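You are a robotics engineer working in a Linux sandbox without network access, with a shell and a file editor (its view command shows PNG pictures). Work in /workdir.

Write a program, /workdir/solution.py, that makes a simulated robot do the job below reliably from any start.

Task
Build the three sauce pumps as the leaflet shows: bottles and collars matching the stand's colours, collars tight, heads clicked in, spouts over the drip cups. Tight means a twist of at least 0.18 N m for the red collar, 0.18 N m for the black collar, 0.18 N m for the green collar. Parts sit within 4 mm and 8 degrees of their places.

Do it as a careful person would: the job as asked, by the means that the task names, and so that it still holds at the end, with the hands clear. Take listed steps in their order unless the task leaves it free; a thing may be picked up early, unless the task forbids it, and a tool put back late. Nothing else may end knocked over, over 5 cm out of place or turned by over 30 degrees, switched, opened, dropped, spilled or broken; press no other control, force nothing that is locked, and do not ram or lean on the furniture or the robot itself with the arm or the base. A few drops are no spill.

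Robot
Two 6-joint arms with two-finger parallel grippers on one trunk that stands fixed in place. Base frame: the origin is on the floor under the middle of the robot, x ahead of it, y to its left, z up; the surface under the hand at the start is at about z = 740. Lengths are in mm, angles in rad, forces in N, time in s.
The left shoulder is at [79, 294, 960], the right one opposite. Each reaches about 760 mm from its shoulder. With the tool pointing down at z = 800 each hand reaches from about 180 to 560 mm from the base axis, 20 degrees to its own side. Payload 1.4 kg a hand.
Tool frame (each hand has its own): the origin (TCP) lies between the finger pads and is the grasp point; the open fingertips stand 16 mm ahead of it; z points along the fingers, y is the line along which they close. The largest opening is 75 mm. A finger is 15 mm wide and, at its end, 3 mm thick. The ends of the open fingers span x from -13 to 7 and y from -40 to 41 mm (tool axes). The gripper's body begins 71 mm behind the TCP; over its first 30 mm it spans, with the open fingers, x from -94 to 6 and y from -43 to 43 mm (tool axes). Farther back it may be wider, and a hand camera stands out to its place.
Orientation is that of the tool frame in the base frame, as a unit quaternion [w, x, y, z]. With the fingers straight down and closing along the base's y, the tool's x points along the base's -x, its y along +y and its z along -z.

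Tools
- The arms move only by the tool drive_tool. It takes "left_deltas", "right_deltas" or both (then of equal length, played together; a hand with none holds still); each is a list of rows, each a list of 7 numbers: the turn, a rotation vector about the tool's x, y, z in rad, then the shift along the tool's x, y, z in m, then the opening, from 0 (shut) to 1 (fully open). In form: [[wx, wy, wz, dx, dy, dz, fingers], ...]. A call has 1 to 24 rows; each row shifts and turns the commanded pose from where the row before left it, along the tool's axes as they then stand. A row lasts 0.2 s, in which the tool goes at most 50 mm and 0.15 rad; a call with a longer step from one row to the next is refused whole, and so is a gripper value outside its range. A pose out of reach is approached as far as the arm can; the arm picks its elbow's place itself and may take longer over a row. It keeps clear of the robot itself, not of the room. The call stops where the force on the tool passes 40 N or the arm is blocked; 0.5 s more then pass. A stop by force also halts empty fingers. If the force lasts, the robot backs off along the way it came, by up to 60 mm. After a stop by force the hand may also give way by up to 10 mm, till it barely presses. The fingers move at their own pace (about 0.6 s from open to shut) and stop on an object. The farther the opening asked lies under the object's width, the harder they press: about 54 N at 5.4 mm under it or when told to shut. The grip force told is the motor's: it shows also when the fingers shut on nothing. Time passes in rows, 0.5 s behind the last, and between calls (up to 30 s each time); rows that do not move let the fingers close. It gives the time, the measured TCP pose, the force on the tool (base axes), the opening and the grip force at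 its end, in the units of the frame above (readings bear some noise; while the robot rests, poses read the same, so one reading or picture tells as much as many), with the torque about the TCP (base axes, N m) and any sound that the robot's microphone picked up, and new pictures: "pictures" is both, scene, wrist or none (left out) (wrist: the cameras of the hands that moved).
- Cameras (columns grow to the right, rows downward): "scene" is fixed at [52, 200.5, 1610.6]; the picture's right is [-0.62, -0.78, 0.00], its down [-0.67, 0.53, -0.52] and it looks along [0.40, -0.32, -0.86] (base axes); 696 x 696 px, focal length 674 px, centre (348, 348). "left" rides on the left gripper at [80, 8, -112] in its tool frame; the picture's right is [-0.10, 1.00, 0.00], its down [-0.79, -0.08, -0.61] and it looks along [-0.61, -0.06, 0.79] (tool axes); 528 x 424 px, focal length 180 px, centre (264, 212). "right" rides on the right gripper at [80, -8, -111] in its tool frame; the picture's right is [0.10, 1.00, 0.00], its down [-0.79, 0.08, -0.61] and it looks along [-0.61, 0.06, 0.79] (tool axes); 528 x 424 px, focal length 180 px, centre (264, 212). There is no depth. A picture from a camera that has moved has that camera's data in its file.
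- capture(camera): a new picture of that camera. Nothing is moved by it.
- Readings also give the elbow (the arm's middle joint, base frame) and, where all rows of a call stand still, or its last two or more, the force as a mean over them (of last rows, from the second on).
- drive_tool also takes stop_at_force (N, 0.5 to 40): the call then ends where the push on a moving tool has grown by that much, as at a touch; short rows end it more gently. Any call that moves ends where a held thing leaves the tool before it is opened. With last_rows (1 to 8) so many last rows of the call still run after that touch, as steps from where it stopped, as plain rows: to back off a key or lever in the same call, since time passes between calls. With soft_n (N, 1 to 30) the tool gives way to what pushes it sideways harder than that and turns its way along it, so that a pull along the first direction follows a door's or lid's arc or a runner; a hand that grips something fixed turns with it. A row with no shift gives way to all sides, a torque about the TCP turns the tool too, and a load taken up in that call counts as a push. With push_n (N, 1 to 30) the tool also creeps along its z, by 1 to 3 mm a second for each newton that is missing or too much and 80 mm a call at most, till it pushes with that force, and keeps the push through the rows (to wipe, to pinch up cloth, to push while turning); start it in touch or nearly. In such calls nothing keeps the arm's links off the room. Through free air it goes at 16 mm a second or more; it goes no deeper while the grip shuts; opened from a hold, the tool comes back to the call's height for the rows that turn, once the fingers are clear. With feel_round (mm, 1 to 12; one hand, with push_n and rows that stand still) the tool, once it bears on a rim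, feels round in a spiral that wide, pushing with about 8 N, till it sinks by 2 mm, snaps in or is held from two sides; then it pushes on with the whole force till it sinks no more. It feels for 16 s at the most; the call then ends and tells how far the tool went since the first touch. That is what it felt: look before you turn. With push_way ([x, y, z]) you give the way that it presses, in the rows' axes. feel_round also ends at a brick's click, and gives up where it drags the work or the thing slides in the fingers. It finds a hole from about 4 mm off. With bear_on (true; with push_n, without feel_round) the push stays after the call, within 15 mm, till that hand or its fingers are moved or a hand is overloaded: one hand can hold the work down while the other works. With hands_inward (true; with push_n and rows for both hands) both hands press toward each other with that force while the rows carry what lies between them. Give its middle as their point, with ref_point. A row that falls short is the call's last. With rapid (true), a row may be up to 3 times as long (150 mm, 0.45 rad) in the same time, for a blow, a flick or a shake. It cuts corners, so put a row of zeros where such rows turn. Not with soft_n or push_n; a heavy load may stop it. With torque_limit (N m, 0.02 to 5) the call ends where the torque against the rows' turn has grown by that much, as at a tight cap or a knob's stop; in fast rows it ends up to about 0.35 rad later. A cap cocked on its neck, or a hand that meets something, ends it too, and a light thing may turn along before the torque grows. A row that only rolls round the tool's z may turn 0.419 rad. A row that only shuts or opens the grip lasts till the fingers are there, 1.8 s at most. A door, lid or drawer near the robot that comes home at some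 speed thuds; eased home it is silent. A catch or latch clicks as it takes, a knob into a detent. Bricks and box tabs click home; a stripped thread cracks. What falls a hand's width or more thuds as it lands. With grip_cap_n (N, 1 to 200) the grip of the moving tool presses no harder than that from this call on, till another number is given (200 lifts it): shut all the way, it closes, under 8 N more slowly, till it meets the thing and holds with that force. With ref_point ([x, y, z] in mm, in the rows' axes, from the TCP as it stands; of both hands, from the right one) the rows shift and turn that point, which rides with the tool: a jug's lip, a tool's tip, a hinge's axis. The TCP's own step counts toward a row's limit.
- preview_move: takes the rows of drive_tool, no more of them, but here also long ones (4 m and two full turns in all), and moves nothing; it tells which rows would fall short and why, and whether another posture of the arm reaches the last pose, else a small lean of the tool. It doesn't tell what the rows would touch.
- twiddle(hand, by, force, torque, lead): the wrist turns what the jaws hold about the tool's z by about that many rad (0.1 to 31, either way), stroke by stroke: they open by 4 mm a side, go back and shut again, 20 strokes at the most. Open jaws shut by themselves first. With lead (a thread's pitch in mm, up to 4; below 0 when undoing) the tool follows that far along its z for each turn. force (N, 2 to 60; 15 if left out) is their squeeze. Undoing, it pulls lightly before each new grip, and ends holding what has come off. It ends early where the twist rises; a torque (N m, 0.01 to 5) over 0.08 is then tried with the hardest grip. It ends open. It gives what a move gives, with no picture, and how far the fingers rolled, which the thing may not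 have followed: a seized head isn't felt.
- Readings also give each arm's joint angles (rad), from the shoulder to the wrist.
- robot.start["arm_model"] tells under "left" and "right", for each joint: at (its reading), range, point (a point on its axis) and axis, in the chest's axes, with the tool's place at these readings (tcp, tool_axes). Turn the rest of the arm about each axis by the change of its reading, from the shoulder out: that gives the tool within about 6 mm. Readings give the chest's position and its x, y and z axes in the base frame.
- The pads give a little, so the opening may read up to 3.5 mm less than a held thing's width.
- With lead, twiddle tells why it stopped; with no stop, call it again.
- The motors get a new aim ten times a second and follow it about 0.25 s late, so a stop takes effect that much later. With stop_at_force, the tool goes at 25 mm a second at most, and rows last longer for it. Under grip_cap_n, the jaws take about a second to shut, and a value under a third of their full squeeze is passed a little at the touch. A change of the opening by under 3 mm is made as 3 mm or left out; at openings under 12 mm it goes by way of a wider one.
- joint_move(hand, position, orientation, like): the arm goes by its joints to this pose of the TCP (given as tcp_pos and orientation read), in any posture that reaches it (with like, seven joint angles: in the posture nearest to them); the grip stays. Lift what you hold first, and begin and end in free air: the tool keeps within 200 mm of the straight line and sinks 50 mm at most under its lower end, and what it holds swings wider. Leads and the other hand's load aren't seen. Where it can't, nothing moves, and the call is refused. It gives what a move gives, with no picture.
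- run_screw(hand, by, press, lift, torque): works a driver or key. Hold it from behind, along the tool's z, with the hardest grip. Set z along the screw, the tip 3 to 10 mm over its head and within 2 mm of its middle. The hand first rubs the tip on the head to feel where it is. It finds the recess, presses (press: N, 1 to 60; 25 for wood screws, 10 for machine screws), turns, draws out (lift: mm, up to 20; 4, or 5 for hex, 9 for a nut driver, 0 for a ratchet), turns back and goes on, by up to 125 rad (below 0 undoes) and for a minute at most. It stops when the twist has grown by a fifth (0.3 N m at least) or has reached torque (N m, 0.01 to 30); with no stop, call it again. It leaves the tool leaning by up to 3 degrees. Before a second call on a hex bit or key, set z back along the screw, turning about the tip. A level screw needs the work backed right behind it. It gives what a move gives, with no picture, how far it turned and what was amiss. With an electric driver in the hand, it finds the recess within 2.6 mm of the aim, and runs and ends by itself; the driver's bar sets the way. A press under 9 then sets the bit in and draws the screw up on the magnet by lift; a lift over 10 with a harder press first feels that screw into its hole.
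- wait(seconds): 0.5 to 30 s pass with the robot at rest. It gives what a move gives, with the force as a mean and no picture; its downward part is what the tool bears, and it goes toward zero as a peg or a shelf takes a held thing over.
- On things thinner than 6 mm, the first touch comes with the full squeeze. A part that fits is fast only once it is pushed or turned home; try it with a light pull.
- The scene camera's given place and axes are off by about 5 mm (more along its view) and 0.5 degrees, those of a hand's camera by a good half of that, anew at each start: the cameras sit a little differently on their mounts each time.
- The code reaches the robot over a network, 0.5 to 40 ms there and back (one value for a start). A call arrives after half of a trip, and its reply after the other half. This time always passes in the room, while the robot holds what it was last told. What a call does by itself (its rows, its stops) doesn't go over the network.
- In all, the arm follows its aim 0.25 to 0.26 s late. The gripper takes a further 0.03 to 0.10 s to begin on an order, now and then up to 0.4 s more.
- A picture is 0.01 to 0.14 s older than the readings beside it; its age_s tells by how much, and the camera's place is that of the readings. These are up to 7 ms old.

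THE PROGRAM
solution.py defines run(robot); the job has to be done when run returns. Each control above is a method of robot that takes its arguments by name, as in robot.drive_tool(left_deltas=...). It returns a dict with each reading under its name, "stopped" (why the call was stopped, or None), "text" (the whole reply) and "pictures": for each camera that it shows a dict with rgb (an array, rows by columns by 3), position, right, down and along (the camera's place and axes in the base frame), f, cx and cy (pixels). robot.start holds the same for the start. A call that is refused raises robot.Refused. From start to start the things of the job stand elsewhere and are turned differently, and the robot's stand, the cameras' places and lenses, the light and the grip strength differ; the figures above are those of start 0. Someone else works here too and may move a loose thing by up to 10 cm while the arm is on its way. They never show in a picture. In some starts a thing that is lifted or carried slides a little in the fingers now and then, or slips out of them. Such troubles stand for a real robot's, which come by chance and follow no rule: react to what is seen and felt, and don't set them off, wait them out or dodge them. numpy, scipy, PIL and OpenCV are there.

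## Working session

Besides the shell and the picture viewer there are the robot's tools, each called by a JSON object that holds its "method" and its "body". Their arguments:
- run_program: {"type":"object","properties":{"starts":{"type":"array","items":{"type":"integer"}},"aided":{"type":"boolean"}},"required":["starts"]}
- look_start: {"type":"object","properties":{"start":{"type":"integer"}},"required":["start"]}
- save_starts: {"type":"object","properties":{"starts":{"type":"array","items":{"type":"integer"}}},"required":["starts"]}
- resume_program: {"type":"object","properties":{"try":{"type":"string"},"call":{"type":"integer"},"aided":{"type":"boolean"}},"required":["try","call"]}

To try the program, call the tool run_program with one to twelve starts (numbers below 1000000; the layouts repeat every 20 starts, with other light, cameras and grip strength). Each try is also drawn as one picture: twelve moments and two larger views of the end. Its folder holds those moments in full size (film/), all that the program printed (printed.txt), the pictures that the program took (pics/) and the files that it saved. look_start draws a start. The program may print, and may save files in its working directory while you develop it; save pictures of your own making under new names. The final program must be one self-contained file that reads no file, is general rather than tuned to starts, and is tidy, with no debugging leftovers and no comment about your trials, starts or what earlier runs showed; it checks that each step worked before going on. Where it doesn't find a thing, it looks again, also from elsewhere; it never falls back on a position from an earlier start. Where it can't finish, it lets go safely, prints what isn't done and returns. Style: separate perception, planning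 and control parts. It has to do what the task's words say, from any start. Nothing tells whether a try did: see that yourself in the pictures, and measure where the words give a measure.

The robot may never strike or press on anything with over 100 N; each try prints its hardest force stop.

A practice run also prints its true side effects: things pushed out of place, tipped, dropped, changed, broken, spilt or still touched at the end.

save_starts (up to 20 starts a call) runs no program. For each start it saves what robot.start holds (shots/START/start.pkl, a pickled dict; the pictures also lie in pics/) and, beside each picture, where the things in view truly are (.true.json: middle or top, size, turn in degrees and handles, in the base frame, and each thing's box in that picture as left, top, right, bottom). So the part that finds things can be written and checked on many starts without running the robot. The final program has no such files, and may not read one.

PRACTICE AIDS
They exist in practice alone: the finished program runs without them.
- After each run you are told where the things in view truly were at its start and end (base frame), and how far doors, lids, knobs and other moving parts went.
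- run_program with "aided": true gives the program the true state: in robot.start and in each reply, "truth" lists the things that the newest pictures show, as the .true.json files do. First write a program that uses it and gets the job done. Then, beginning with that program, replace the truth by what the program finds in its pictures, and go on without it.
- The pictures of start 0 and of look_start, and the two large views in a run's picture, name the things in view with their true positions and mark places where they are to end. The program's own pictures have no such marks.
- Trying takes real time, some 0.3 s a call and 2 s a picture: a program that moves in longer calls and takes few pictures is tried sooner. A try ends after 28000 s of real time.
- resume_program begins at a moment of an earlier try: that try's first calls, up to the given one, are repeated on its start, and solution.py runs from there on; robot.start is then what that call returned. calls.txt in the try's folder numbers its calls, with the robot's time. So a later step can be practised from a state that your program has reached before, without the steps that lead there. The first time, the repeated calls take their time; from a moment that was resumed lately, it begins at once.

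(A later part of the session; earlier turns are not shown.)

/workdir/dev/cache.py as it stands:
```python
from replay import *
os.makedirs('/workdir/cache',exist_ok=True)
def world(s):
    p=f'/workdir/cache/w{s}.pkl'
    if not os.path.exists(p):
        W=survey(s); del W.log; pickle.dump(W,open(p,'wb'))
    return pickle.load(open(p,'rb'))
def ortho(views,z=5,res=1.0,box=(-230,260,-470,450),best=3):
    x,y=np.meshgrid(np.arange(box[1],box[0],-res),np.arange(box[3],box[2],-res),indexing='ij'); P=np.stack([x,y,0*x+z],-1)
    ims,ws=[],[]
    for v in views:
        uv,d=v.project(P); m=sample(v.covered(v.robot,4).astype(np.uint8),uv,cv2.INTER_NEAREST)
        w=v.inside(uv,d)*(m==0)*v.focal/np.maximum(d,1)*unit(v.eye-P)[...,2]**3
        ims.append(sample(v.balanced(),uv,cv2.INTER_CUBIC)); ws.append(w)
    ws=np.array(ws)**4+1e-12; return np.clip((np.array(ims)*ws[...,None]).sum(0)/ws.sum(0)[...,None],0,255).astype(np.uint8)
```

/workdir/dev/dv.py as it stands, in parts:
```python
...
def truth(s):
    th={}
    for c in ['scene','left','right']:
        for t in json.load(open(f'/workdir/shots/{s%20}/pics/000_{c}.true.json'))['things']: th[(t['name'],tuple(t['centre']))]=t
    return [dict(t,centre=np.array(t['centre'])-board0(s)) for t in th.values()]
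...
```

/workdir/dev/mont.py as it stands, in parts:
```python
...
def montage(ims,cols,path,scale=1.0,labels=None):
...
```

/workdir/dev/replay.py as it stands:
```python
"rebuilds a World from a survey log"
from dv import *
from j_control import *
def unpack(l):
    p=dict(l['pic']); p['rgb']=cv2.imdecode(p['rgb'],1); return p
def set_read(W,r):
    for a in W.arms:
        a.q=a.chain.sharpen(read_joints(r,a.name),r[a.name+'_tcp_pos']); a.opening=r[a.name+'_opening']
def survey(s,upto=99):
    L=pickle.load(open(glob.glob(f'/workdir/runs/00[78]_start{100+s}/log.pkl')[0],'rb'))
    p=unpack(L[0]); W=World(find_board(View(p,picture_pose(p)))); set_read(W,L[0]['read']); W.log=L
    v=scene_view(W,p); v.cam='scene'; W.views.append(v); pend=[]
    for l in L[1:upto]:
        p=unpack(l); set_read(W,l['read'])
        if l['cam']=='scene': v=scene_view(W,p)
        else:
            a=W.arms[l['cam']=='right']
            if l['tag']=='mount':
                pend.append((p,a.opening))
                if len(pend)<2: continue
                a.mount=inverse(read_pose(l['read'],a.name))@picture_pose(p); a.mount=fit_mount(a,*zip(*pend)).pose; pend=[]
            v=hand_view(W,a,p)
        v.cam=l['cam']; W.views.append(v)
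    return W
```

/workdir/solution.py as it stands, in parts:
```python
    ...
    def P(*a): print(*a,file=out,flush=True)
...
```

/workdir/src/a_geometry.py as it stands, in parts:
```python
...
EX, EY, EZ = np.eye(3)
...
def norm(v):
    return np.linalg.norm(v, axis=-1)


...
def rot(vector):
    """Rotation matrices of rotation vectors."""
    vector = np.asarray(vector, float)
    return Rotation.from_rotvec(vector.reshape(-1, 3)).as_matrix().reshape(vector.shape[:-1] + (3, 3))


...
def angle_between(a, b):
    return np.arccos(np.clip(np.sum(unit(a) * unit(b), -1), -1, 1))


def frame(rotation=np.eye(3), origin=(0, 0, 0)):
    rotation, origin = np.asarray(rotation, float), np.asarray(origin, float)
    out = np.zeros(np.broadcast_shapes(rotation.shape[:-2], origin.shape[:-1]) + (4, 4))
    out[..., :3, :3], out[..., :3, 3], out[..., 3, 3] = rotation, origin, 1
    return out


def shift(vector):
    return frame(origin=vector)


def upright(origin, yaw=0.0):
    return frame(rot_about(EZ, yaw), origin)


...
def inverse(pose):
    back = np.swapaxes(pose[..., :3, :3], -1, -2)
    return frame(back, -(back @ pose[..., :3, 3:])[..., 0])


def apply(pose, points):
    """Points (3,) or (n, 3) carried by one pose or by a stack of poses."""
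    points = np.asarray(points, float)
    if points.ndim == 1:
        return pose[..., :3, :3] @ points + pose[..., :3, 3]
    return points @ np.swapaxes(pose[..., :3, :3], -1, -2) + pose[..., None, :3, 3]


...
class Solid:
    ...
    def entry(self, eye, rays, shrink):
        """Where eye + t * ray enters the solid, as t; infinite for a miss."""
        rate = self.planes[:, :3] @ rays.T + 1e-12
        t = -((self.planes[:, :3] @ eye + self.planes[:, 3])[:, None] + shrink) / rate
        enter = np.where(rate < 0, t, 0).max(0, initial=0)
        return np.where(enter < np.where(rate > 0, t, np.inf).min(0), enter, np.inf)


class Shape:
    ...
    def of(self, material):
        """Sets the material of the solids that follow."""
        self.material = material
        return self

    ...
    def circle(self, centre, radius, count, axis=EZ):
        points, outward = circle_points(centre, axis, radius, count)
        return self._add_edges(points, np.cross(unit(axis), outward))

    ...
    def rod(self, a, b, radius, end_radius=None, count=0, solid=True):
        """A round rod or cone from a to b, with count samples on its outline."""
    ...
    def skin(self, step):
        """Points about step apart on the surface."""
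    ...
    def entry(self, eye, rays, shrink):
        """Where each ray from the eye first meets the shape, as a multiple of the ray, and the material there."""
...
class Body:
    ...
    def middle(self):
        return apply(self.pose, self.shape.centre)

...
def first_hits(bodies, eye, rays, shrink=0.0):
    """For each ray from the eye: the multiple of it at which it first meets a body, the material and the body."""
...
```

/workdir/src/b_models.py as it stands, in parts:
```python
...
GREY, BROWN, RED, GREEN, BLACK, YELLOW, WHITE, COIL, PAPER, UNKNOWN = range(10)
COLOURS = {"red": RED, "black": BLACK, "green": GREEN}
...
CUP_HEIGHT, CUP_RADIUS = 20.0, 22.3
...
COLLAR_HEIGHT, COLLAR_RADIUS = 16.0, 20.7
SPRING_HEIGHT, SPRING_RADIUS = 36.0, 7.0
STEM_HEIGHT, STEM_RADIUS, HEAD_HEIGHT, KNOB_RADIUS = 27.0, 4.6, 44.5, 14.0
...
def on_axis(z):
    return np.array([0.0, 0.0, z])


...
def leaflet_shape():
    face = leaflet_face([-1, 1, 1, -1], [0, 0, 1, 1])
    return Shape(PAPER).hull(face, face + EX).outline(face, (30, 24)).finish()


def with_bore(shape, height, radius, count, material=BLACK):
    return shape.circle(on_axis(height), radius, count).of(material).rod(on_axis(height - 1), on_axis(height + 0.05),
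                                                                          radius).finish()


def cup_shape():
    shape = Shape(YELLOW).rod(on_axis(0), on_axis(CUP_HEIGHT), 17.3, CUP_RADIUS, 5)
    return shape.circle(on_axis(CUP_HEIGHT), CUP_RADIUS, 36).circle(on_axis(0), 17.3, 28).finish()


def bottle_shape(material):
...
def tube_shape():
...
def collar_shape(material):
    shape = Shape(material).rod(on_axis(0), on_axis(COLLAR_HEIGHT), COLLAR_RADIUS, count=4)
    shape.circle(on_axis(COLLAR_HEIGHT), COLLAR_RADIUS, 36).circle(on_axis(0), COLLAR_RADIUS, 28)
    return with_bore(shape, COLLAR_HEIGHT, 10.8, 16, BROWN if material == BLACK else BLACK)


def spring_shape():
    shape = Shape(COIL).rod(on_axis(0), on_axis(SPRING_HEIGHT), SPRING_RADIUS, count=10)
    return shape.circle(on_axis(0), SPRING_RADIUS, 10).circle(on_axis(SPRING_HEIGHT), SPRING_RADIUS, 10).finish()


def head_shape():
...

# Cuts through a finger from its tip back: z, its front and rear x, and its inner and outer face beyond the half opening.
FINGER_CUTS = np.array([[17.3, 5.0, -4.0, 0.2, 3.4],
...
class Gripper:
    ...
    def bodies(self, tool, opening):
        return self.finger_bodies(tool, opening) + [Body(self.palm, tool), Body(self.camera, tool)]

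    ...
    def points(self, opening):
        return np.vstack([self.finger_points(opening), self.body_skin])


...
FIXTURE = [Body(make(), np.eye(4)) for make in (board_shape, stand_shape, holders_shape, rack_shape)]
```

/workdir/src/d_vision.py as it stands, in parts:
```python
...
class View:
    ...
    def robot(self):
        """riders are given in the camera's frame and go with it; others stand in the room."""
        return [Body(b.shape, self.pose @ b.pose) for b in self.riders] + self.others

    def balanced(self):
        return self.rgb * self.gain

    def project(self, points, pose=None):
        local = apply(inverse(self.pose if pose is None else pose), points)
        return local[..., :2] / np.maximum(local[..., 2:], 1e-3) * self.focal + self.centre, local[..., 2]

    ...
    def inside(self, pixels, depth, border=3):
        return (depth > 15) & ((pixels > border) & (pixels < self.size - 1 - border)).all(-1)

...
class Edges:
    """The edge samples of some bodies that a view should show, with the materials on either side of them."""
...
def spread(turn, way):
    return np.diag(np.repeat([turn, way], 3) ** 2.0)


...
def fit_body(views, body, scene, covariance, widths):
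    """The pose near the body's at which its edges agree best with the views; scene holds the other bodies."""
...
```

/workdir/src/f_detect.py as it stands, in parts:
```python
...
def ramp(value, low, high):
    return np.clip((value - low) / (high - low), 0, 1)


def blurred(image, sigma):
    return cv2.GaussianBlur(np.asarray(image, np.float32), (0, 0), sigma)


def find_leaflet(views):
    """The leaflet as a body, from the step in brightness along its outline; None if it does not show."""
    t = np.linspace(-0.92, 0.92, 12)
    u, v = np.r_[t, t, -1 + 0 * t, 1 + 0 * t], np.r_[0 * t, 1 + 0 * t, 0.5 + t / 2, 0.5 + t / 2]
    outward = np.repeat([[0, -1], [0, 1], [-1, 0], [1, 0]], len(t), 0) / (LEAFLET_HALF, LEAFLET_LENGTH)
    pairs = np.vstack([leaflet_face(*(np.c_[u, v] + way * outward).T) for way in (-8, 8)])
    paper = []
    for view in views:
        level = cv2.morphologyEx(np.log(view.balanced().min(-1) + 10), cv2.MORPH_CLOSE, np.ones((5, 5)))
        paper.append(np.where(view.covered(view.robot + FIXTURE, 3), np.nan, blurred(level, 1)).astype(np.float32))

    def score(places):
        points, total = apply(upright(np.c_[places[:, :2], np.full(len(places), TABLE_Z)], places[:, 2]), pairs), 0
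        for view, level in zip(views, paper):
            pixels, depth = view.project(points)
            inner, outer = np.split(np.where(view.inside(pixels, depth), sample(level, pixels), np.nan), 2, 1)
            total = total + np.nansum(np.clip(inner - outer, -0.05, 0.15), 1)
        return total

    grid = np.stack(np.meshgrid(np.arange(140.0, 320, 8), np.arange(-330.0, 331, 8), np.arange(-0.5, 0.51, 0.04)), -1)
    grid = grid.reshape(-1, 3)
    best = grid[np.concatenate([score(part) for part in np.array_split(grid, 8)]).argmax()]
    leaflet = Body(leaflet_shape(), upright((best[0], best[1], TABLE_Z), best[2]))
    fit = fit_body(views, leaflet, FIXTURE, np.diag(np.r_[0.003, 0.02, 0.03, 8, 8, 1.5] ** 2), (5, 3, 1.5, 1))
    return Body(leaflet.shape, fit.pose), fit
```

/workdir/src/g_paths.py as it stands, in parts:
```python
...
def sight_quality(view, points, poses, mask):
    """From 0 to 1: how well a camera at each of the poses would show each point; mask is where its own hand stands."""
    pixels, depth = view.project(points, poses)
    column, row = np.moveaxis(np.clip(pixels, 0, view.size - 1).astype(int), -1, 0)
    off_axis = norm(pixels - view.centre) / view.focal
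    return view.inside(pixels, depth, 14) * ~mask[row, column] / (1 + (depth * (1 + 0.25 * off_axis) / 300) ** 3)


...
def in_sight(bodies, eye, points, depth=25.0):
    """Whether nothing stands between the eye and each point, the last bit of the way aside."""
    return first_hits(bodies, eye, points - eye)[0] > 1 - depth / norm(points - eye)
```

View /workdir/pics/m.png

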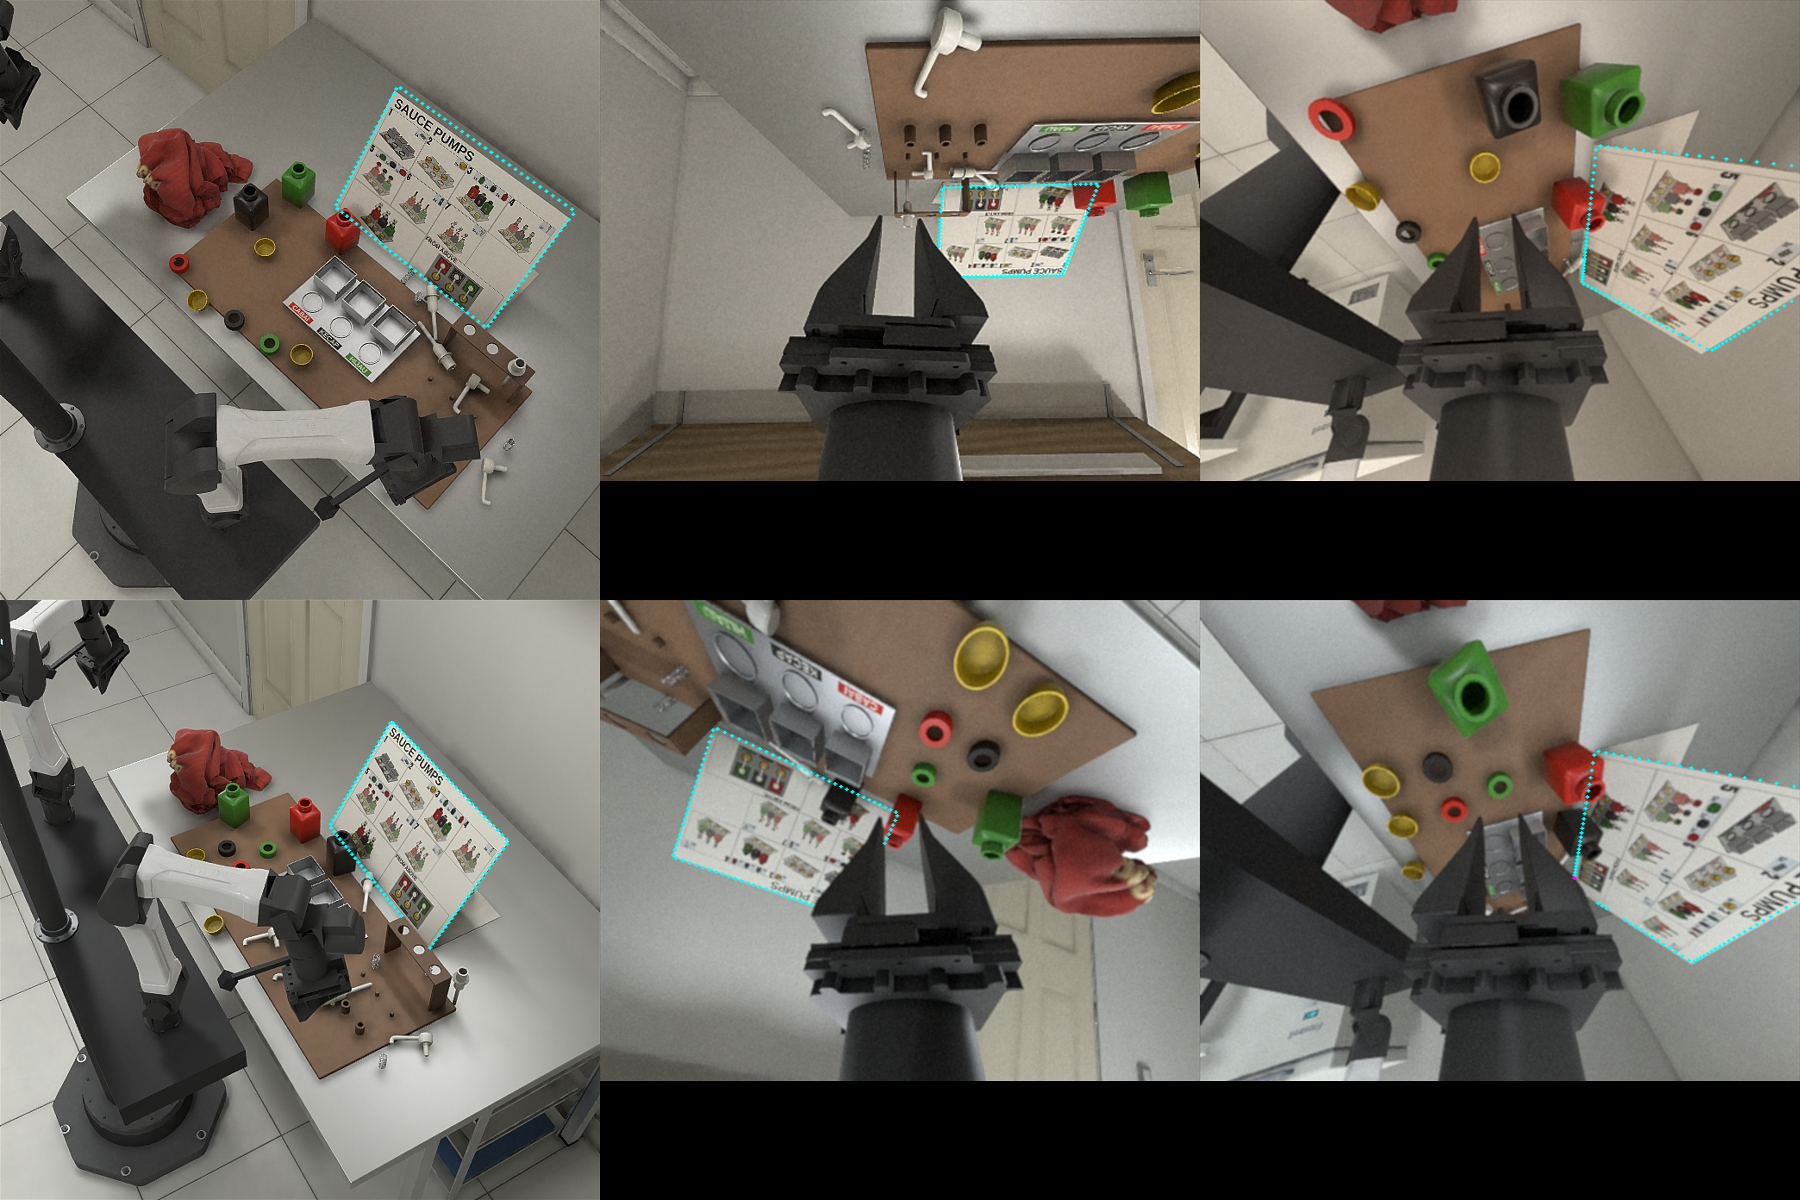

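```bash
cd /workdir && python - <<'E'
import re
s=open('src/f_detect.py').read()
a=s.index('    leaflet = Body(leaflet_shape()')
s=s[:a]+'''    leaflet = Body(leaflet_shape(), upright((best[0], best[1], TABLE_Z), best[2]))
    fit = fit_body(views, leaflet, FIXTURE, np.diag(np.r_[3e-4, 3e-4, 0.03, 8, 8, 0.1] ** 2), (5, 3, 1.5, 1))
    return Body(leaflet.shape, fit.pose) if fit.support > 0.4 and fit.count > 40 else None


def render(view, bodies, step=2):
    """Depth and material of these bodies and the table, at every step-th pixel."""
    rows, columns = np.mgrid[:view.size[1] // step, :view.size[0] // step]
    rays = view.rays(np.c_[columns.ravel(), rows.ravel()] * step + (step - 1) / 2)
    covered = view.covered(bodies, 1)[::step, ::step][:rows.shape[0], :rows.shape[1]].ravel()
    depth, material = np.full(len(rays), np.inf), np.zeros(len(rays), int)
    depth[covered], material[covered], _ = first_hits(bodies, view.eye, rays[covered])
    return depth.reshape(rows.shape), material.reshape(rows.shape)


def local_level(image, weight, sigma):
    """The smooth level of an image among the weighted pixels; small things that stand out are left out of it."""
    small, weight = (cv2.resize(a.astype(np.float32), None, fx=0.25, fy=0.25, interpolation=cv2.INTER_AREA)
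                     for a in (image * weight, weight))
    small, trust = small / np.maximum(weight, 1e-6), weight
    for tolerance in (0.12, 0.06, 0.04):
        level = blurred(small * trust, sigma / 4) / np.maximum(blurred(trust, sigma / 4), 1e-6)
        trust = weight / (1 + ((small - level) / tolerance) ** 4)
    return cv2.resize(level, image.shape[::-1], interpolation=cv2.INTER_LINEAR)


class Evidence:
    """How much each pixel of a view looks like a part of each material, from -1 to 1."""

    MATERIALS = (RED, GREEN, YELLOW, BLACK, WHITE, COIL)

    def __init__(self, view, bodies):
        self.view = view
        self.depth, self.behind = render(view, bodies)
        self.robot = view.covered(view.robot, 3)
        behind = cv2.resize(self.behind, tuple(view.size), interpolation=cv2.INTER_NEAREST)
        sharp = np.log(view.balanced().mean(-1) + 6)
        red, green, blue = cv2.split(np.log(blurred(view.balanced(), 0.7) + 6))
        warm, yellow, light = red - green, green - blue, (red + green + blue) / 3
        on_board = (behind == BROWN) & ~self.robot & (np.abs(warm - 0.3) < 0.15)
        light = light - (np.percentile(light[on_board], 70) if on_board.sum() > 300 else 4.6)
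        tint = np.hypot(warm, yellow)
        neutral = 1 - ramp(tint, 0.14, 0.26)
        maps = {RED: ramp(warm, 0.5, 0.75), GREEN: ramp(-warm, 0.15, 0.35),
                YELLOW: ramp(yellow, 0.45, 0.7) * (1 - ramp(warm, 0.45, 0.6)) * ramp(warm, -0.1, 0.05),
                BLACK: (1 - ramp(tint, 0.12, 0.24)) * ramp(-light, -0.1, 0.3)}
        grey = (behind == GREY) & ~self.robot & (neutral > 0.5) & (light > -0.1)
        above = light - local_level(light, grey, 14)
        warmer = warm + yellow - local_level(warm + yellow, grey, 20)
        self.parts = dict(above=above, warmer=warmer, light=light)
        maps[WHITE] = neutral * ramp(light, 0.0, 0.25) * np.where(behind == GREY, ramp(above + warmer, 0.04, 0.14), 1)
        speckle = blurred(np.abs(sharp - cv2.medianBlur(sharp.astype(np.float32), 5)), 1.5)
        speckle = speckle / np.median(speckle[~self.robot])
        maps[COIL] = ramp(speckle, 1.5, 4)
        self.maps = maps
'''
open('src/f_detect.py','w').write(s)
E
cat > dev/t.py <<'E'
from cache import *
ims=[]
for s,p in ((0,(182,-134,0)),(3,(170,-180,0)),(9,(40,-385,0))):
    W=world(s); b=find_leaflet(W.views[:1]); p=np.array(p,float)
    v=max(W.views[1:-1],key=lambda v:sight_quality(v,p[None],v.pose,v.covered(v.robot,8))[0]*in_sight(FIXTURE,v.eye,p[None])[0])
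    t=time.time(); e=Evidence(v,FIXTURE+[b]); print(time.time()-t)
    m=e.maps; k=~e.robot[...,None]
    ims+=[v.rgb,(255*np.stack([m[RED]+m[YELLOW]+m[WHITE],m[GREEN]+m[YELLOW]+m[WHITE],m[BLACK]+m[WHITE]],-1).clip(0,1)*k).astype(np.uint8),(255*m[COIL][...,None]*k*np.ones(3)).astype(np.uint8)]
montage(ims,3,'pics/m.png')
E
python dev/t.py
```

```text
0.03871273994445801
0.037293434143066406
0.031068086624145508
```

View /workdir/pics/m.png

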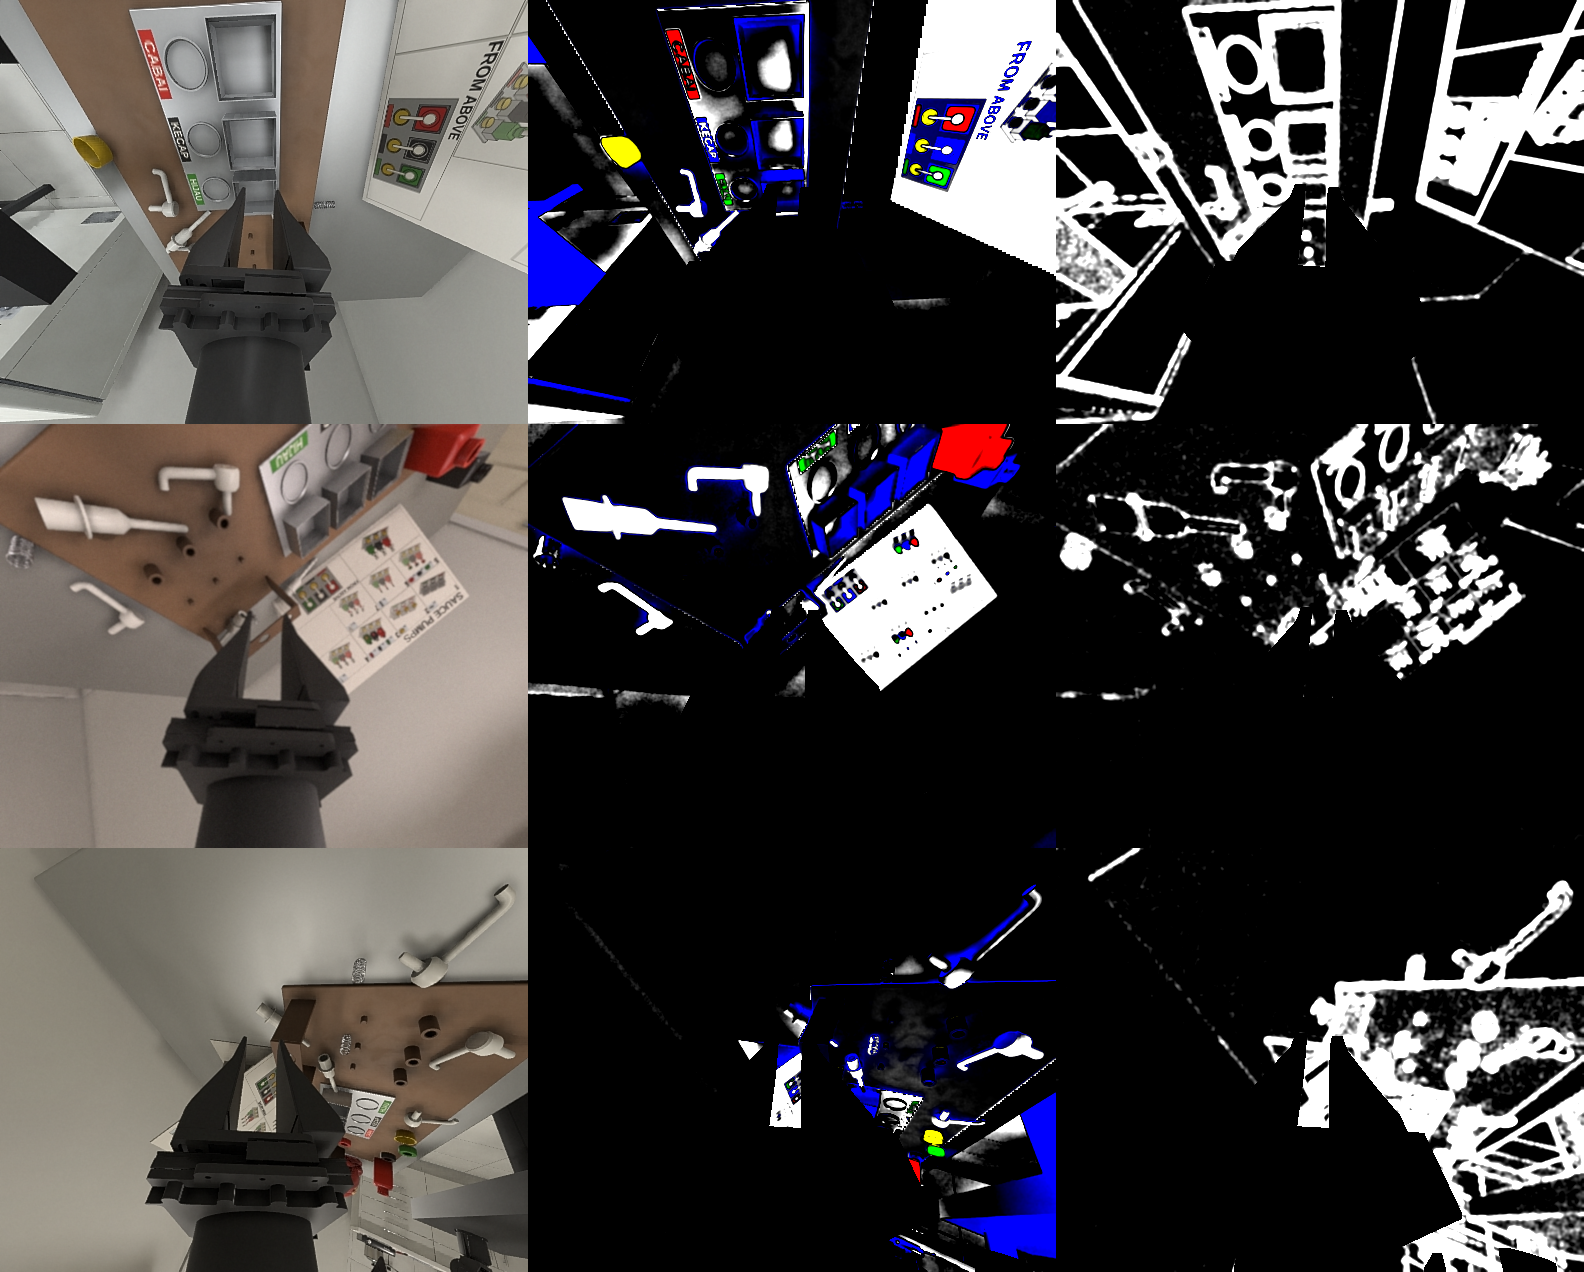

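```bash
cd /workdir && python - <<'E'
s=open('src/b_models.py').read()
s=s.replace('''    return with_bore(shape, COLLAR_HEIGHT, 10.8, 16, BROWN if material == BLACK else BLACK)
''','''    inside = BROWN if material == BLACK else BLACK
    shape.circle(on_axis(0), 17, 20).of(inside).rod(on_axis(-0.05), on_axis(1), 17)
    return with_bore(shape, COLLAR_HEIGHT, 10.8, 16, inside)
''')
s=s.replace('''# Cuts through a finger''','''class Kind:
    """A kind of part. anchor is the middle of its thickest place; turns is its symmetry about z (0: round)."""

    def __init__(self, name, colour, shape, anchor, turns):
        self.name, self.colour, self.shape, self.anchor, self.turns = name, colour, shape, on_axis(anchor), turns
        self.material = shape.solids[0].material
        self.thickness = -shape.distance(self.anchor[None], 0)[0]
        self.skin = shape.skin(float(np.clip(self.thickness / 2, 4, 9)))
        step = float(np.clip(self.thickness / 3, 2.5, 8))
        grid = np.mgrid[tuple(slice(a - 12, b + 12, step) for a, b in zip(shape.corners.min(0), shape.corners.max(0)))]
        grid = np.random.default_rng(0).permutation(grid.reshape(3, -1).T)
        depth = shape.distance(grid, 12)
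        share = np.random.default_rng(0).random(len(grid)) < np.where(depth < -4, 0.3, 1)
        self.core, self.halo = grid[(depth < -1) & share][:140], grid[(depth > 3) & (depth < 8)][:100]

    def __str__(self):
        return f"{self.colour} {self.name}".strip()


CUP = Kind("drip cup", "", cup_shape(), CUP_HEIGHT / 2, 0)
BOTTLES = {colour: Kind("bottle", colour, bottle_shape(material), 44, 4) for colour, material in COLOURS.items()}
TUBE = Kind("tube", "", tube_shape(), 88, 0)
COLLARS = {colour: Kind("collar", colour, collar_shape(material), 8, 0) for colour, material in COLOURS.items()}
SPRING = Kind("spring", "", spring_shape(), SPRING_HEIGHT / 2, 0)
HEAD = Kind("head", "", head_shape(), (STEM_HEIGHT + HEAD_HEIGHT) / 2, 1)


class Part(Body):
    def __init__(self, kind, pose):
        super().__init__(kind.shape, pose)
        self.kind, self.skin = kind, kind.skin
        self.station = None


# Cuts through a finger''')
open('src/b_models.py','w').write(s)
s=open('src/f_detect.py').read()
a=s.index('class Evidence:')
s=s[:a]+'''class Evidence:
    """For each material and each pixel of a view: whether a part of it shows there (-1 to 1), and how much that says."""

    def __init__(self, view, bodies):
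        self.view = view
        depth, behind = render(view, bodies)
        self.depth, self.behind = (cv2.resize(a, tuple(view.size), interpolation=cv2.INTER_NEAREST)
                                   for a in (np.minimum(depth, 1e4).astype(np.float32), behind.astype(np.uint8)))
        self.free = ~view.covered(view.robot, 3)
        self.on_table = self.depth > 9e3
        red, green, blue = cv2.split(np.log(blurred(view.balanced(), 0.7) + 6))
        self.warm, self.yellow, light = red - green, green - blue, (red + green + blue) / 3
        board = (self.behind == BROWN) & self.free & (np.abs(self.warm - 0.3) < 0.15)
        self.light = light - (np.percentile(light[board], 70) if board.sum() > 300 else 4.6)
        self.neutral = 1 - ramp(np.hypot(self.warm, self.yellow), 0.14, 0.26)

    def near(self, mask, pixels):
        return cv2.dilate(mask.astype(np.uint8), np.ones((2 * pixels + 1,) * 2, np.uint8)) > 0

    def _coloured(self, material):
        if material == YELLOW:
            return ramp(self.yellow, 0.45, 0.7) * (1 - ramp(self.warm, 0.45, 0.6)) * ramp(self.warm, -0.1, 0.05)
        return ramp(self.warm, 0.5, 0.75) if material == RED else ramp(-self.warm, 0.15, 0.35)

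    def _black(self):
        return self.neutral * ramp(-self.light, 0.05, 0.45), np.where((self.behind == GREY) & ~self.on_table, 0.3, 1)

    def _white(self):
        table = self.on_table & self.free & (self.neutral > 0.5) & (self.light > -0.1)
        tint = self.warm + self.yellow
        stands_out = self.light - local_level(self.light, table, 14) + tint - local_level(tint, table, 20)
        on_board = self.neutral * ramp(self.light, -0.25, 0.1)
        share = np.where(self.on_table, self.neutral * (0.3 * ramp(np.abs(stands_out), 0.03, 0.1) +
                                                        0.7 * ramp(stands_out, 0.03, 0.12)), on_board)
        unclear = self.near(self.on_table, 1) & self.near(~self.on_table, 1) | (self.behind == GREY) & ~self.on_table
        return share, np.where(unclear & (self.neutral > 0.5), 0.1, np.where(self.on_table, 0.6, 1))

    def _coil(self):
        level = self.view.balanced().mean(-1)
        speckle = blurred(np.abs(level - cv2.medianBlur(level, 5)), 1.0)
        plain = self.free & (self.behind == BROWN) | self.free & self.on_table
        speckle = speckle / max(np.median(speckle[plain]), 0.25)
        borders = cv2.morphologyEx(self.behind, cv2.MORPH_GRADIENT, np.ones((5, 5), np.uint8)) > 0
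        greyer = 1 - ramp(self.warm + self.yellow, 0.25, 0.5)
        share = np.where(self.on_table, 1, greyer) * ramp(speckle, 1.4, 3.2)
        return share, np.where((borders | ~plain) & (share > 0.3), 0.15, 1)

    def votes(self, material):
        """Weighted vote, weight and depth of what is known, as the channels of one image."""
        if material in (RED, GREEN, YELLOW):
            share, weight = self._coloured(material), 1.0
        else:
            share, weight = {BLACK: self._black, WHITE: self._white, COIL: self._coil}[material]()
        unclear = self.near((self.behind == material) | (self.behind == PAPER) | (self.behind == UNKNOWN), 1)
        weight = weight * self.free * np.where(unclear, 1 - 0.9 * share, 1)
        weight = weight * (1 - 0.7 * sum(self._coloured(m) for m in (RED, GREEN, YELLOW) if m != material).clip(0, 1))
        return cv2.merge([np.asarray(a, np.float32) for a in ((2 * share - 1) * weight, weight, self.depth)])


def vote(evidence, images, points):
    """How much the views agree that a table of points lies within parts, from -1 to 1."""
    total = np.zeros(points.shape[:-1] + (2,), np.float32)
    for seen, image in zip(evidence, images):
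        view = seen.view
        local = cv2.transform(points, inverse(view.pose)[:3].astype(np.float32))
        depth = np.maximum(local[..., 2], 1)
        pixels = local[..., :2] * (np.float32(view.focal) / depth)[..., None] + view.centre.astype(np.float32)
        found = cv2.remap(image, pixels, None, cv2.INTER_NEAREST)
        sharpness = (depth > 15) * (depth < found[..., 2] + 3) / (1 + (depth / np.float32(1.6 * view.focal)) ** 2)
        total += found[..., :2] * sharpness[..., None]
    return total[..., 0] / (total[..., 1] + 0.35)


class Cloud:
    """The votes of some views for one material, on a grid over a part of the room."""

    def __init__(self, evidence, material, low, high, step):
        self.low, self.step = np.asarray(low, float), step
        self.points = np.stack(np.meshgrid(*[np.arange(a, b, step, dtype=np.float32) for a, b in zip(low, high)],
                                           indexing="ij"), -1)
        table = self.points.reshape(len(self.points), -1, 3)
        self.values = vote(evidence, [seen.votes(material) for seen in evidence], table).reshape(self.points.shape[:3])

    def at(self, points):
        places = np.moveaxis((points - self.low) / self.step, -1, 0)
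        return ndimage.map_coordinates(self.values, places, order=1, cval=-1.0)

    def clear(self, body, margin):
        """Takes the votes out of and around a body."""
        corners = (apply(body.pose, body.shape.corners) - self.low) / self.step
        block = tuple(slice(max(int(a) - 3, 0), max(int(b) + 4, 0)) for a, b in zip(corners.min(0), corners.max(0)))
        values = self.values[block]
        distance = body.distance(self.points[block].reshape(-1, 3), margin + 1).reshape(values.shape)
        values[distance < margin] = np.minimum(values[distance < margin], 0)
        values[distance < -1.5] = -1

    def peaks(self, size, count):
        smooth = ndimage.gaussian_filter(self.values, 0.45 * size / self.step, mode="constant", cval=-1)
        found = np.nonzero((smooth == ndimage.maximum_filter(smooth, 5)) & (smooth > -0.05))
        return self.points[found][np.argsort(-smooth[found])[:count]].astype(float)

    def likeness(self, kind, poses):
        return (self.at(apply(poses, kind.core)).mean(-1) -
                0.6 * np.maximum(self.at(apply(poses, kind.halo)), 0).mean(-1))

    def matches(self, kind, peak, random):
        """The few poses about a peak at which a part of this kind fills the votes best, with their likeness."""
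        turns = Rotation.random(500 if kind.turns == 0 else 2500, random).as_matrix()
        poses = frame(turns, peak - turns @ kind.anchor)
        poses, found = poses[np.argsort(-self.likeness(kind, poses))[:150]], []
        while len(poses) and len(found) < 4:
            pose, axis = poses[0], poses[0, :3, 2]
            unlike = poses[:, :3, 2] @ axis < 0.7
            poses = poses[unlike | (poses[:, :3, 0] @ pose[:3, 0] < 0.7) & (kind.turns == 1)]
            for scale in 0.72 ** np.arange(8):
                steps = np.vstack([np.zeros(6), random.normal(size=(70, 6))]) * scale * np.repeat([0.22, 5], 3)
                trials = pose @ shift(kind.anchor) @ frame(rot(steps[:, :3]), steps[:, 3:]) @ shift(-kind.anchor)
                likeness = self.likeness(kind, trials)
                pose = trials[likeness.argmax()]
            found.append((likeness.max(), pose))
        return found


def best_views(views, body, count):
    """The views that show the most of a body."""
    def worth(view):
        pixels, depth = view.project(body.middle)
        shown = view.inside(pixels, depth, -30) and len(Edges(view, [body], FIXTURE + [body]))
        return shown * view.focal / (abs(depth) + 100)

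    worths = np.array([worth(view) for view in views])
    return [views[k] for k in np.argsort(-worths)[:count] if worths[k] > 0]


def find_parts(world, views, wanted, low, high):
    """Adds to the world those of the wanted kinds, all of one material, that the views show."""
    scene, random = world.bodies(), np.random.default_rng(0)
    cloud = Cloud([Evidence(view, scene) for view in views], wanted[0].material, low, high, 4.0)
    for body in scene:
        cloud.clear(body, 0)
    wanted, found = list(wanted), []
    while wanted:
        options = [(likeness, kind, pose) for kind in dict.fromkeys(wanted)
                   for peak in cloud.peaks(kind.thickness, 2 + len(wanted))
                   for likeness, pose in cloud.matches(kind, peak, random)]
        if not options:
            break
        options.sort(key=lambda option: -option[0])
        first = apply(options[0][2], options[0][1].anchor)
        rivals = [o for o in options if norm(apply(o[2], o[1].anchor) - first) < 30 and o[0] > options[0][0] - 0.25][:4]
        near, judged = best_views(views, Part(*options[0][1:]), 7), []
        for likeness, kind, pose in rivals:
            fit = fit_body(near, Part(kind, pose), scene, spread(0.2, 4), (3, 1.5, 1, 0.7))
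            judged.append((fit.support + cloud.likeness(kind, fit.pose), fit, kind))
        merit, fit, kind = max(judged, key=lambda entry: entry[0])
        part = Part(kind, fit.pose)
        part.debug = (merit, fit.support, fit.count, sorted(round(j[0], 2) for j in judged))
        found.append(part)
        wanted.remove(kind)
        scene.append(part)
        cloud.clear(part, 6)
    world.parts += found
    return found
'''
open('src/f_detect.py','w').write(s)
E
cat > dev/det.py <<'E'
from cache import *
LOW,HIGH=(-232,-470,-9),(262,450,135)
def run(s):
    W=world(s); W.obstacles=[find_leaflet(W.views)]; T=truth(s); out=[]
    for wanted in ([BOTTLES['green'],COLLARS['green']],[BOTTLES['red'],COLLARS['red']],[CUP]*3,[BOTTLES['black'],COLLARS['black']],[TUBE]*3+[HEAD]*3,[SPRING]*3):
        t=time.time(); F=find_parts(W,W.views[1:],wanted,LOW,HIGH); t=time.time()-t
        for p in F:
            c=[x for x in T if p.kind.name.split()[-1] in x['name'] and p.kind.colour in x['name']]
            x=min(c,key=lambda x:norm(x['centre']-p.middle)) if c else None
            out.append(f"{s:2d} {str(p.kind):13s} {p.middle.round(0)} tilt {np.degrees(angle_between(p.pose[:3,2],EZ)):4.0f} | err {norm(x['centre']-p.middle) if x else -1:5.1f} tilt {x['tilt'] if x else -1:3d} | merit {p.debug[0]:.2f} sup {p.debug[1]:.2f} n {p.debug[2]} {np.array(p.debug[3])} t {t:.1f}")
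    pickle.dump([(str(p.kind),p.pose) for p in W.parts]+[('leaflet',W.obstacles[0].pose)],open(f'cache/p{s}.pkl','wb'))
    return '\n'.join(out)
if __name__=='__main__':
    from multiprocessing import Pool
    with Pool(2) as P:
        for o in P.imap(run,[int(a) for a in sys.argv[1:]] or range(20)): print(o,flush=True)
E
export OMP_NUM_THREADS=1 OPENBLAS_NUM_THREADS=1; time python dev/det.py 0 3
```

```text
 0 green collar  [100. 295.  69.] tilt   87 | err  -1.0 tilt  -1 | merit 0.81 sup 0.25 n 446 [0.72 0.73 0.74 0.81] t 2.0
 0 green bottle  [120. 304.  52.] tilt    0 | err   0.9 tilt   0 | merit 0.90 sup 0.52 n 598 [0.55 0.82 0.9  0.9 ] t 2.0
 0 red bottle    [ 14. 304.  53.] tilt    0 | err   0.8 tilt   0 | merit 1.38 sup 0.62 n 602 [0.66 0.69 1.11 1.38] t 1.9
 0 red collar    [-55. 438.  64.] tilt   89 | err 150.3 tilt   0 | merit 0.70 sup 0.11 n 365 [0.65 0.66 0.66 0.7 ] t 1.9
 0 drip cup      [-21. 199.  10.] tilt    1 | err   0.6 tilt   0 | merit 1.43 sup 0.70 n 342 [1.2  1.22 1.39 1.43] t 2.1
 0 drip cup      [-170.   -7.    6.] tilt   26 | err   0.4 tilt  23 | merit 1.51 sup 0.73 n 337 [1.09 1.18 1.51 1.51] t 2.1
 0 drip cup      [-127.  215.   19.] tilt  151 | err   9.3 tilt   0 | merit 1.21 sup 0.56 n 327 [1.09 1.13 1.16 1.21] t 2.1
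 0 black collar  [117. 219.  93.] tilt   22 | err 323.9 tilt   0 | merit 0.74 sup 0.26 n 477 [0.73 0.73 0.74 0.74] t 2.0
 0 black bottle  [125. 224.  59.] tilt   36 | err   9.8 tilt   0 | merit 0.29 sup 0.26 n 418 [0.19 0.23 0.25 0.29] t 2.0
 0 tube          [ -80. -167.   12.] tilt   83 | err   1.3 tilt  82 | merit 1.45 sup 0.72 n 655 [0.91 0.93 1.43 1.45] t 6.9
 0 head          [-107.  -82.   10.] tilt   90 | err   1.0 tilt  90 | merit 1.42 sup 0.73 n 615 [0.89 1.   1.03 1.42] t 6.9
 0 tube          [  92. -179.   16.] tilt   88 | err   1.2 tilt  87 | merit 1.46 sup 0.75 n 702 [0.93 1.44 1.44 1.46] t 6.9
 0 head          [-113. -238.   10.] tilt   92 | err   0.5 tilt  90 | merit 1.37 sup 0.70 n 596 [0.7  0.83 1.08 1.37] t 6.9
 0 head          [ -69. -317.   25.] tilt   28 | err  91.5 tilt  90 | merit 1.14 sup 0.53 n 542 [0.93 0.97 0.99 1.14] t 6.9
 0 tube          [-26.  51.  31.] tilt   97 | err 224.0 tilt  82 | merit 0.51 sup 0.24 n 607 [0.11 0.12 0.38 0.51] t 6.9
 0 spring        [ -19. -352.   18.] tilt    0 | err   0.3 tilt   0 | merit 1.29 sup 0.49 n 202 [1.27 1.28 1.29 1.29] t 2.4
 0 spring        [ 182. -134.   -4.] tilt   91 | err   0.8 tilt  90 | merit 1.33 sup 0.57 n 210 [1.26 1.28 1.28 1.33] t 2.4
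 0 spring        [ 186. -253.    7.] tilt   12 | err   3.1 tilt   0 | merit 1.03 sup 0.36 n 210 [0.73 0.75 0.76 1.03] t 2.4
 3 green bottle  [-64. 349.  52.] tilt    0 | err   0.4 tilt   0 | merit 1.22 sup 0.59 n 566 [0.73 0.74 0.76 1.22] t 1.9
 3 green collar  [-171.  284.    4.] tilt   23 | err  -1.0 tilt  -1 | merit 1.10 sup 0.60 n 367 [0.32 0.4  0.99 1.1 ] t 1.9
 3 red bottle    [ 86. 195.  52.] tilt    1 | err   0.9 tilt   0 | merit 1.36 sup 0.64 n 636 [0.67 0.69 1.04 1.36] t 2.0
 3 red collar    [-52. 426.  75.] tilt   81 | err 253.8 tilt  18 | merit 0.66 sup 0.10 n 385 [0.62 0.64 0.64 0.66] t 2.0
 3 drip cup      [-143.  119.   10.] tilt    1 | err   0.6 tilt   0 | merit 1.45 sup 0.74 n 309 [1.1  1.14 1.44 1.45] t 2.1
 3 drip cup      [-179.   39.    5.] tilt  157 | err   6.2 tilt   0 | merit 1.04 sup 0.34 n 324 [1.01 1.01 1.02 1.04] t 2.1
 3 drip cup      [ -1. 163.  10.] tilt    2 | err   0.6 tilt   0 | merit 1.39 sup 0.72 n 316 [1.21 1.21 1.38 1.39] t 2.1
 3 black bottle  [203. 345.  41.] tilt    1 | err   1.1 tilt   0 | merit 1.33 sup 0.71 n 493 [0.75 0.79 1.31 1.33] t 1.9
 3 black collar  [167. 350.  20.] tilt   90 | err 146.4 tilt   0 | merit 0.38 sup 0.17 n 227 [0.19 0.21 0.32 0.38] t 1.9
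 3 head          [ -73. -200.   10.] tilt   91 | err   0.6 tilt  90 | merit 1.48 sup 0.70 n 603 [0.88 0.96 0.97 1.48] t 6.4
 3 tube          [ -94. -283.   12.] tilt   83 | err   1.1 tilt  82 | merit 1.50 sup 0.69 n 659 [0.88 1.47 1.47 1.5 ] t 6.4
 3 head          [-143. -105.    8.] tilt   92 | err   1.0 tilt  90 | merit 1.31 sup 0.58 n 576 [0.86 0.93 0.97 1.31] t 6.4
 3 head          [ -38. -393.    0.] tilt   92 | err 195.1 tilt  90 | merit 0.91 sup 0.54 n 549 [0.19 0.22 0.6  0.91] t 6.4
 3 tube          [-39.  46.  12.] tilt   93 | err 268.4 tilt  83 | merit 0.26 sup 0.23 n 559 [0.01 0.1  0.16 0.26] t 6.4
 3 tube          [ 186. -100.    4.] tilt   85 | err   2.8 tilt  83 | merit 0.73 sup 0.50 n 517 [0.43 0.45 0.53 0.73] t 6.4
 3 spring        [-80. -46.  18.] tilt    1 | err   0.3 tilt   0 | merit 1.40 sup 0.54 n 212 [1.39 1.39 1.4  1.4 ] t 2.3
 3 spring        [-124. -367.    5.] tilt  176 | err   3.4 tilt   0 | merit 0.99 sup 0.35 n 163 [0.89 0.94 0.94 0.99] t 2.3
 3 spring        [ 146. -285.   25.] tilt  133 | err  53.6 tilt   0 | merit 0.86 sup 0.27 n 225 [0.83 0.84 0.84 0.86] t 2.3
real	0m24.020s
user	0m44.218s
sys	0m1.627s
```

```bash
cd /workdir && cat > dev/t.py <<'E'
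from cache import *
from det import LOW,HIGH
ims=[]
for s in map(int,sys.argv[1:]):
    W=world(s); W.obstacles=[find_leaflet(W.views)]; sc=W.bodies(); ev=[Evidence(v,sc) for v in W.views[1:]]
    ims.append(cv2.resize(ortho(W.views[1:-1],res=2.0,box=(-232,262,-470,450)),(575,310)))
    for m in (GREEN,RED,BLACK,WHITE,COIL):
        c=Cloud(ev,m,LOW,HIGH,4.0)
        for b in sc: c.clear(b,0)
        V=c.values[::-1,::-1]
        im=np.stack([V[:,:,:7].max(-1),V[:,:,7:16].max(-1),V[:,:,16:].max(-1)],-1)
        ims.append(cv2.resize((255*(im*.7+.3).clip(0,1)).astype(np.uint8),(575,310),interpolation=cv2.INTER_NEAREST))
montage(ims,3,'pics/m.png')
E
python dev/t.py 0 3
```

```text
(no output)
```

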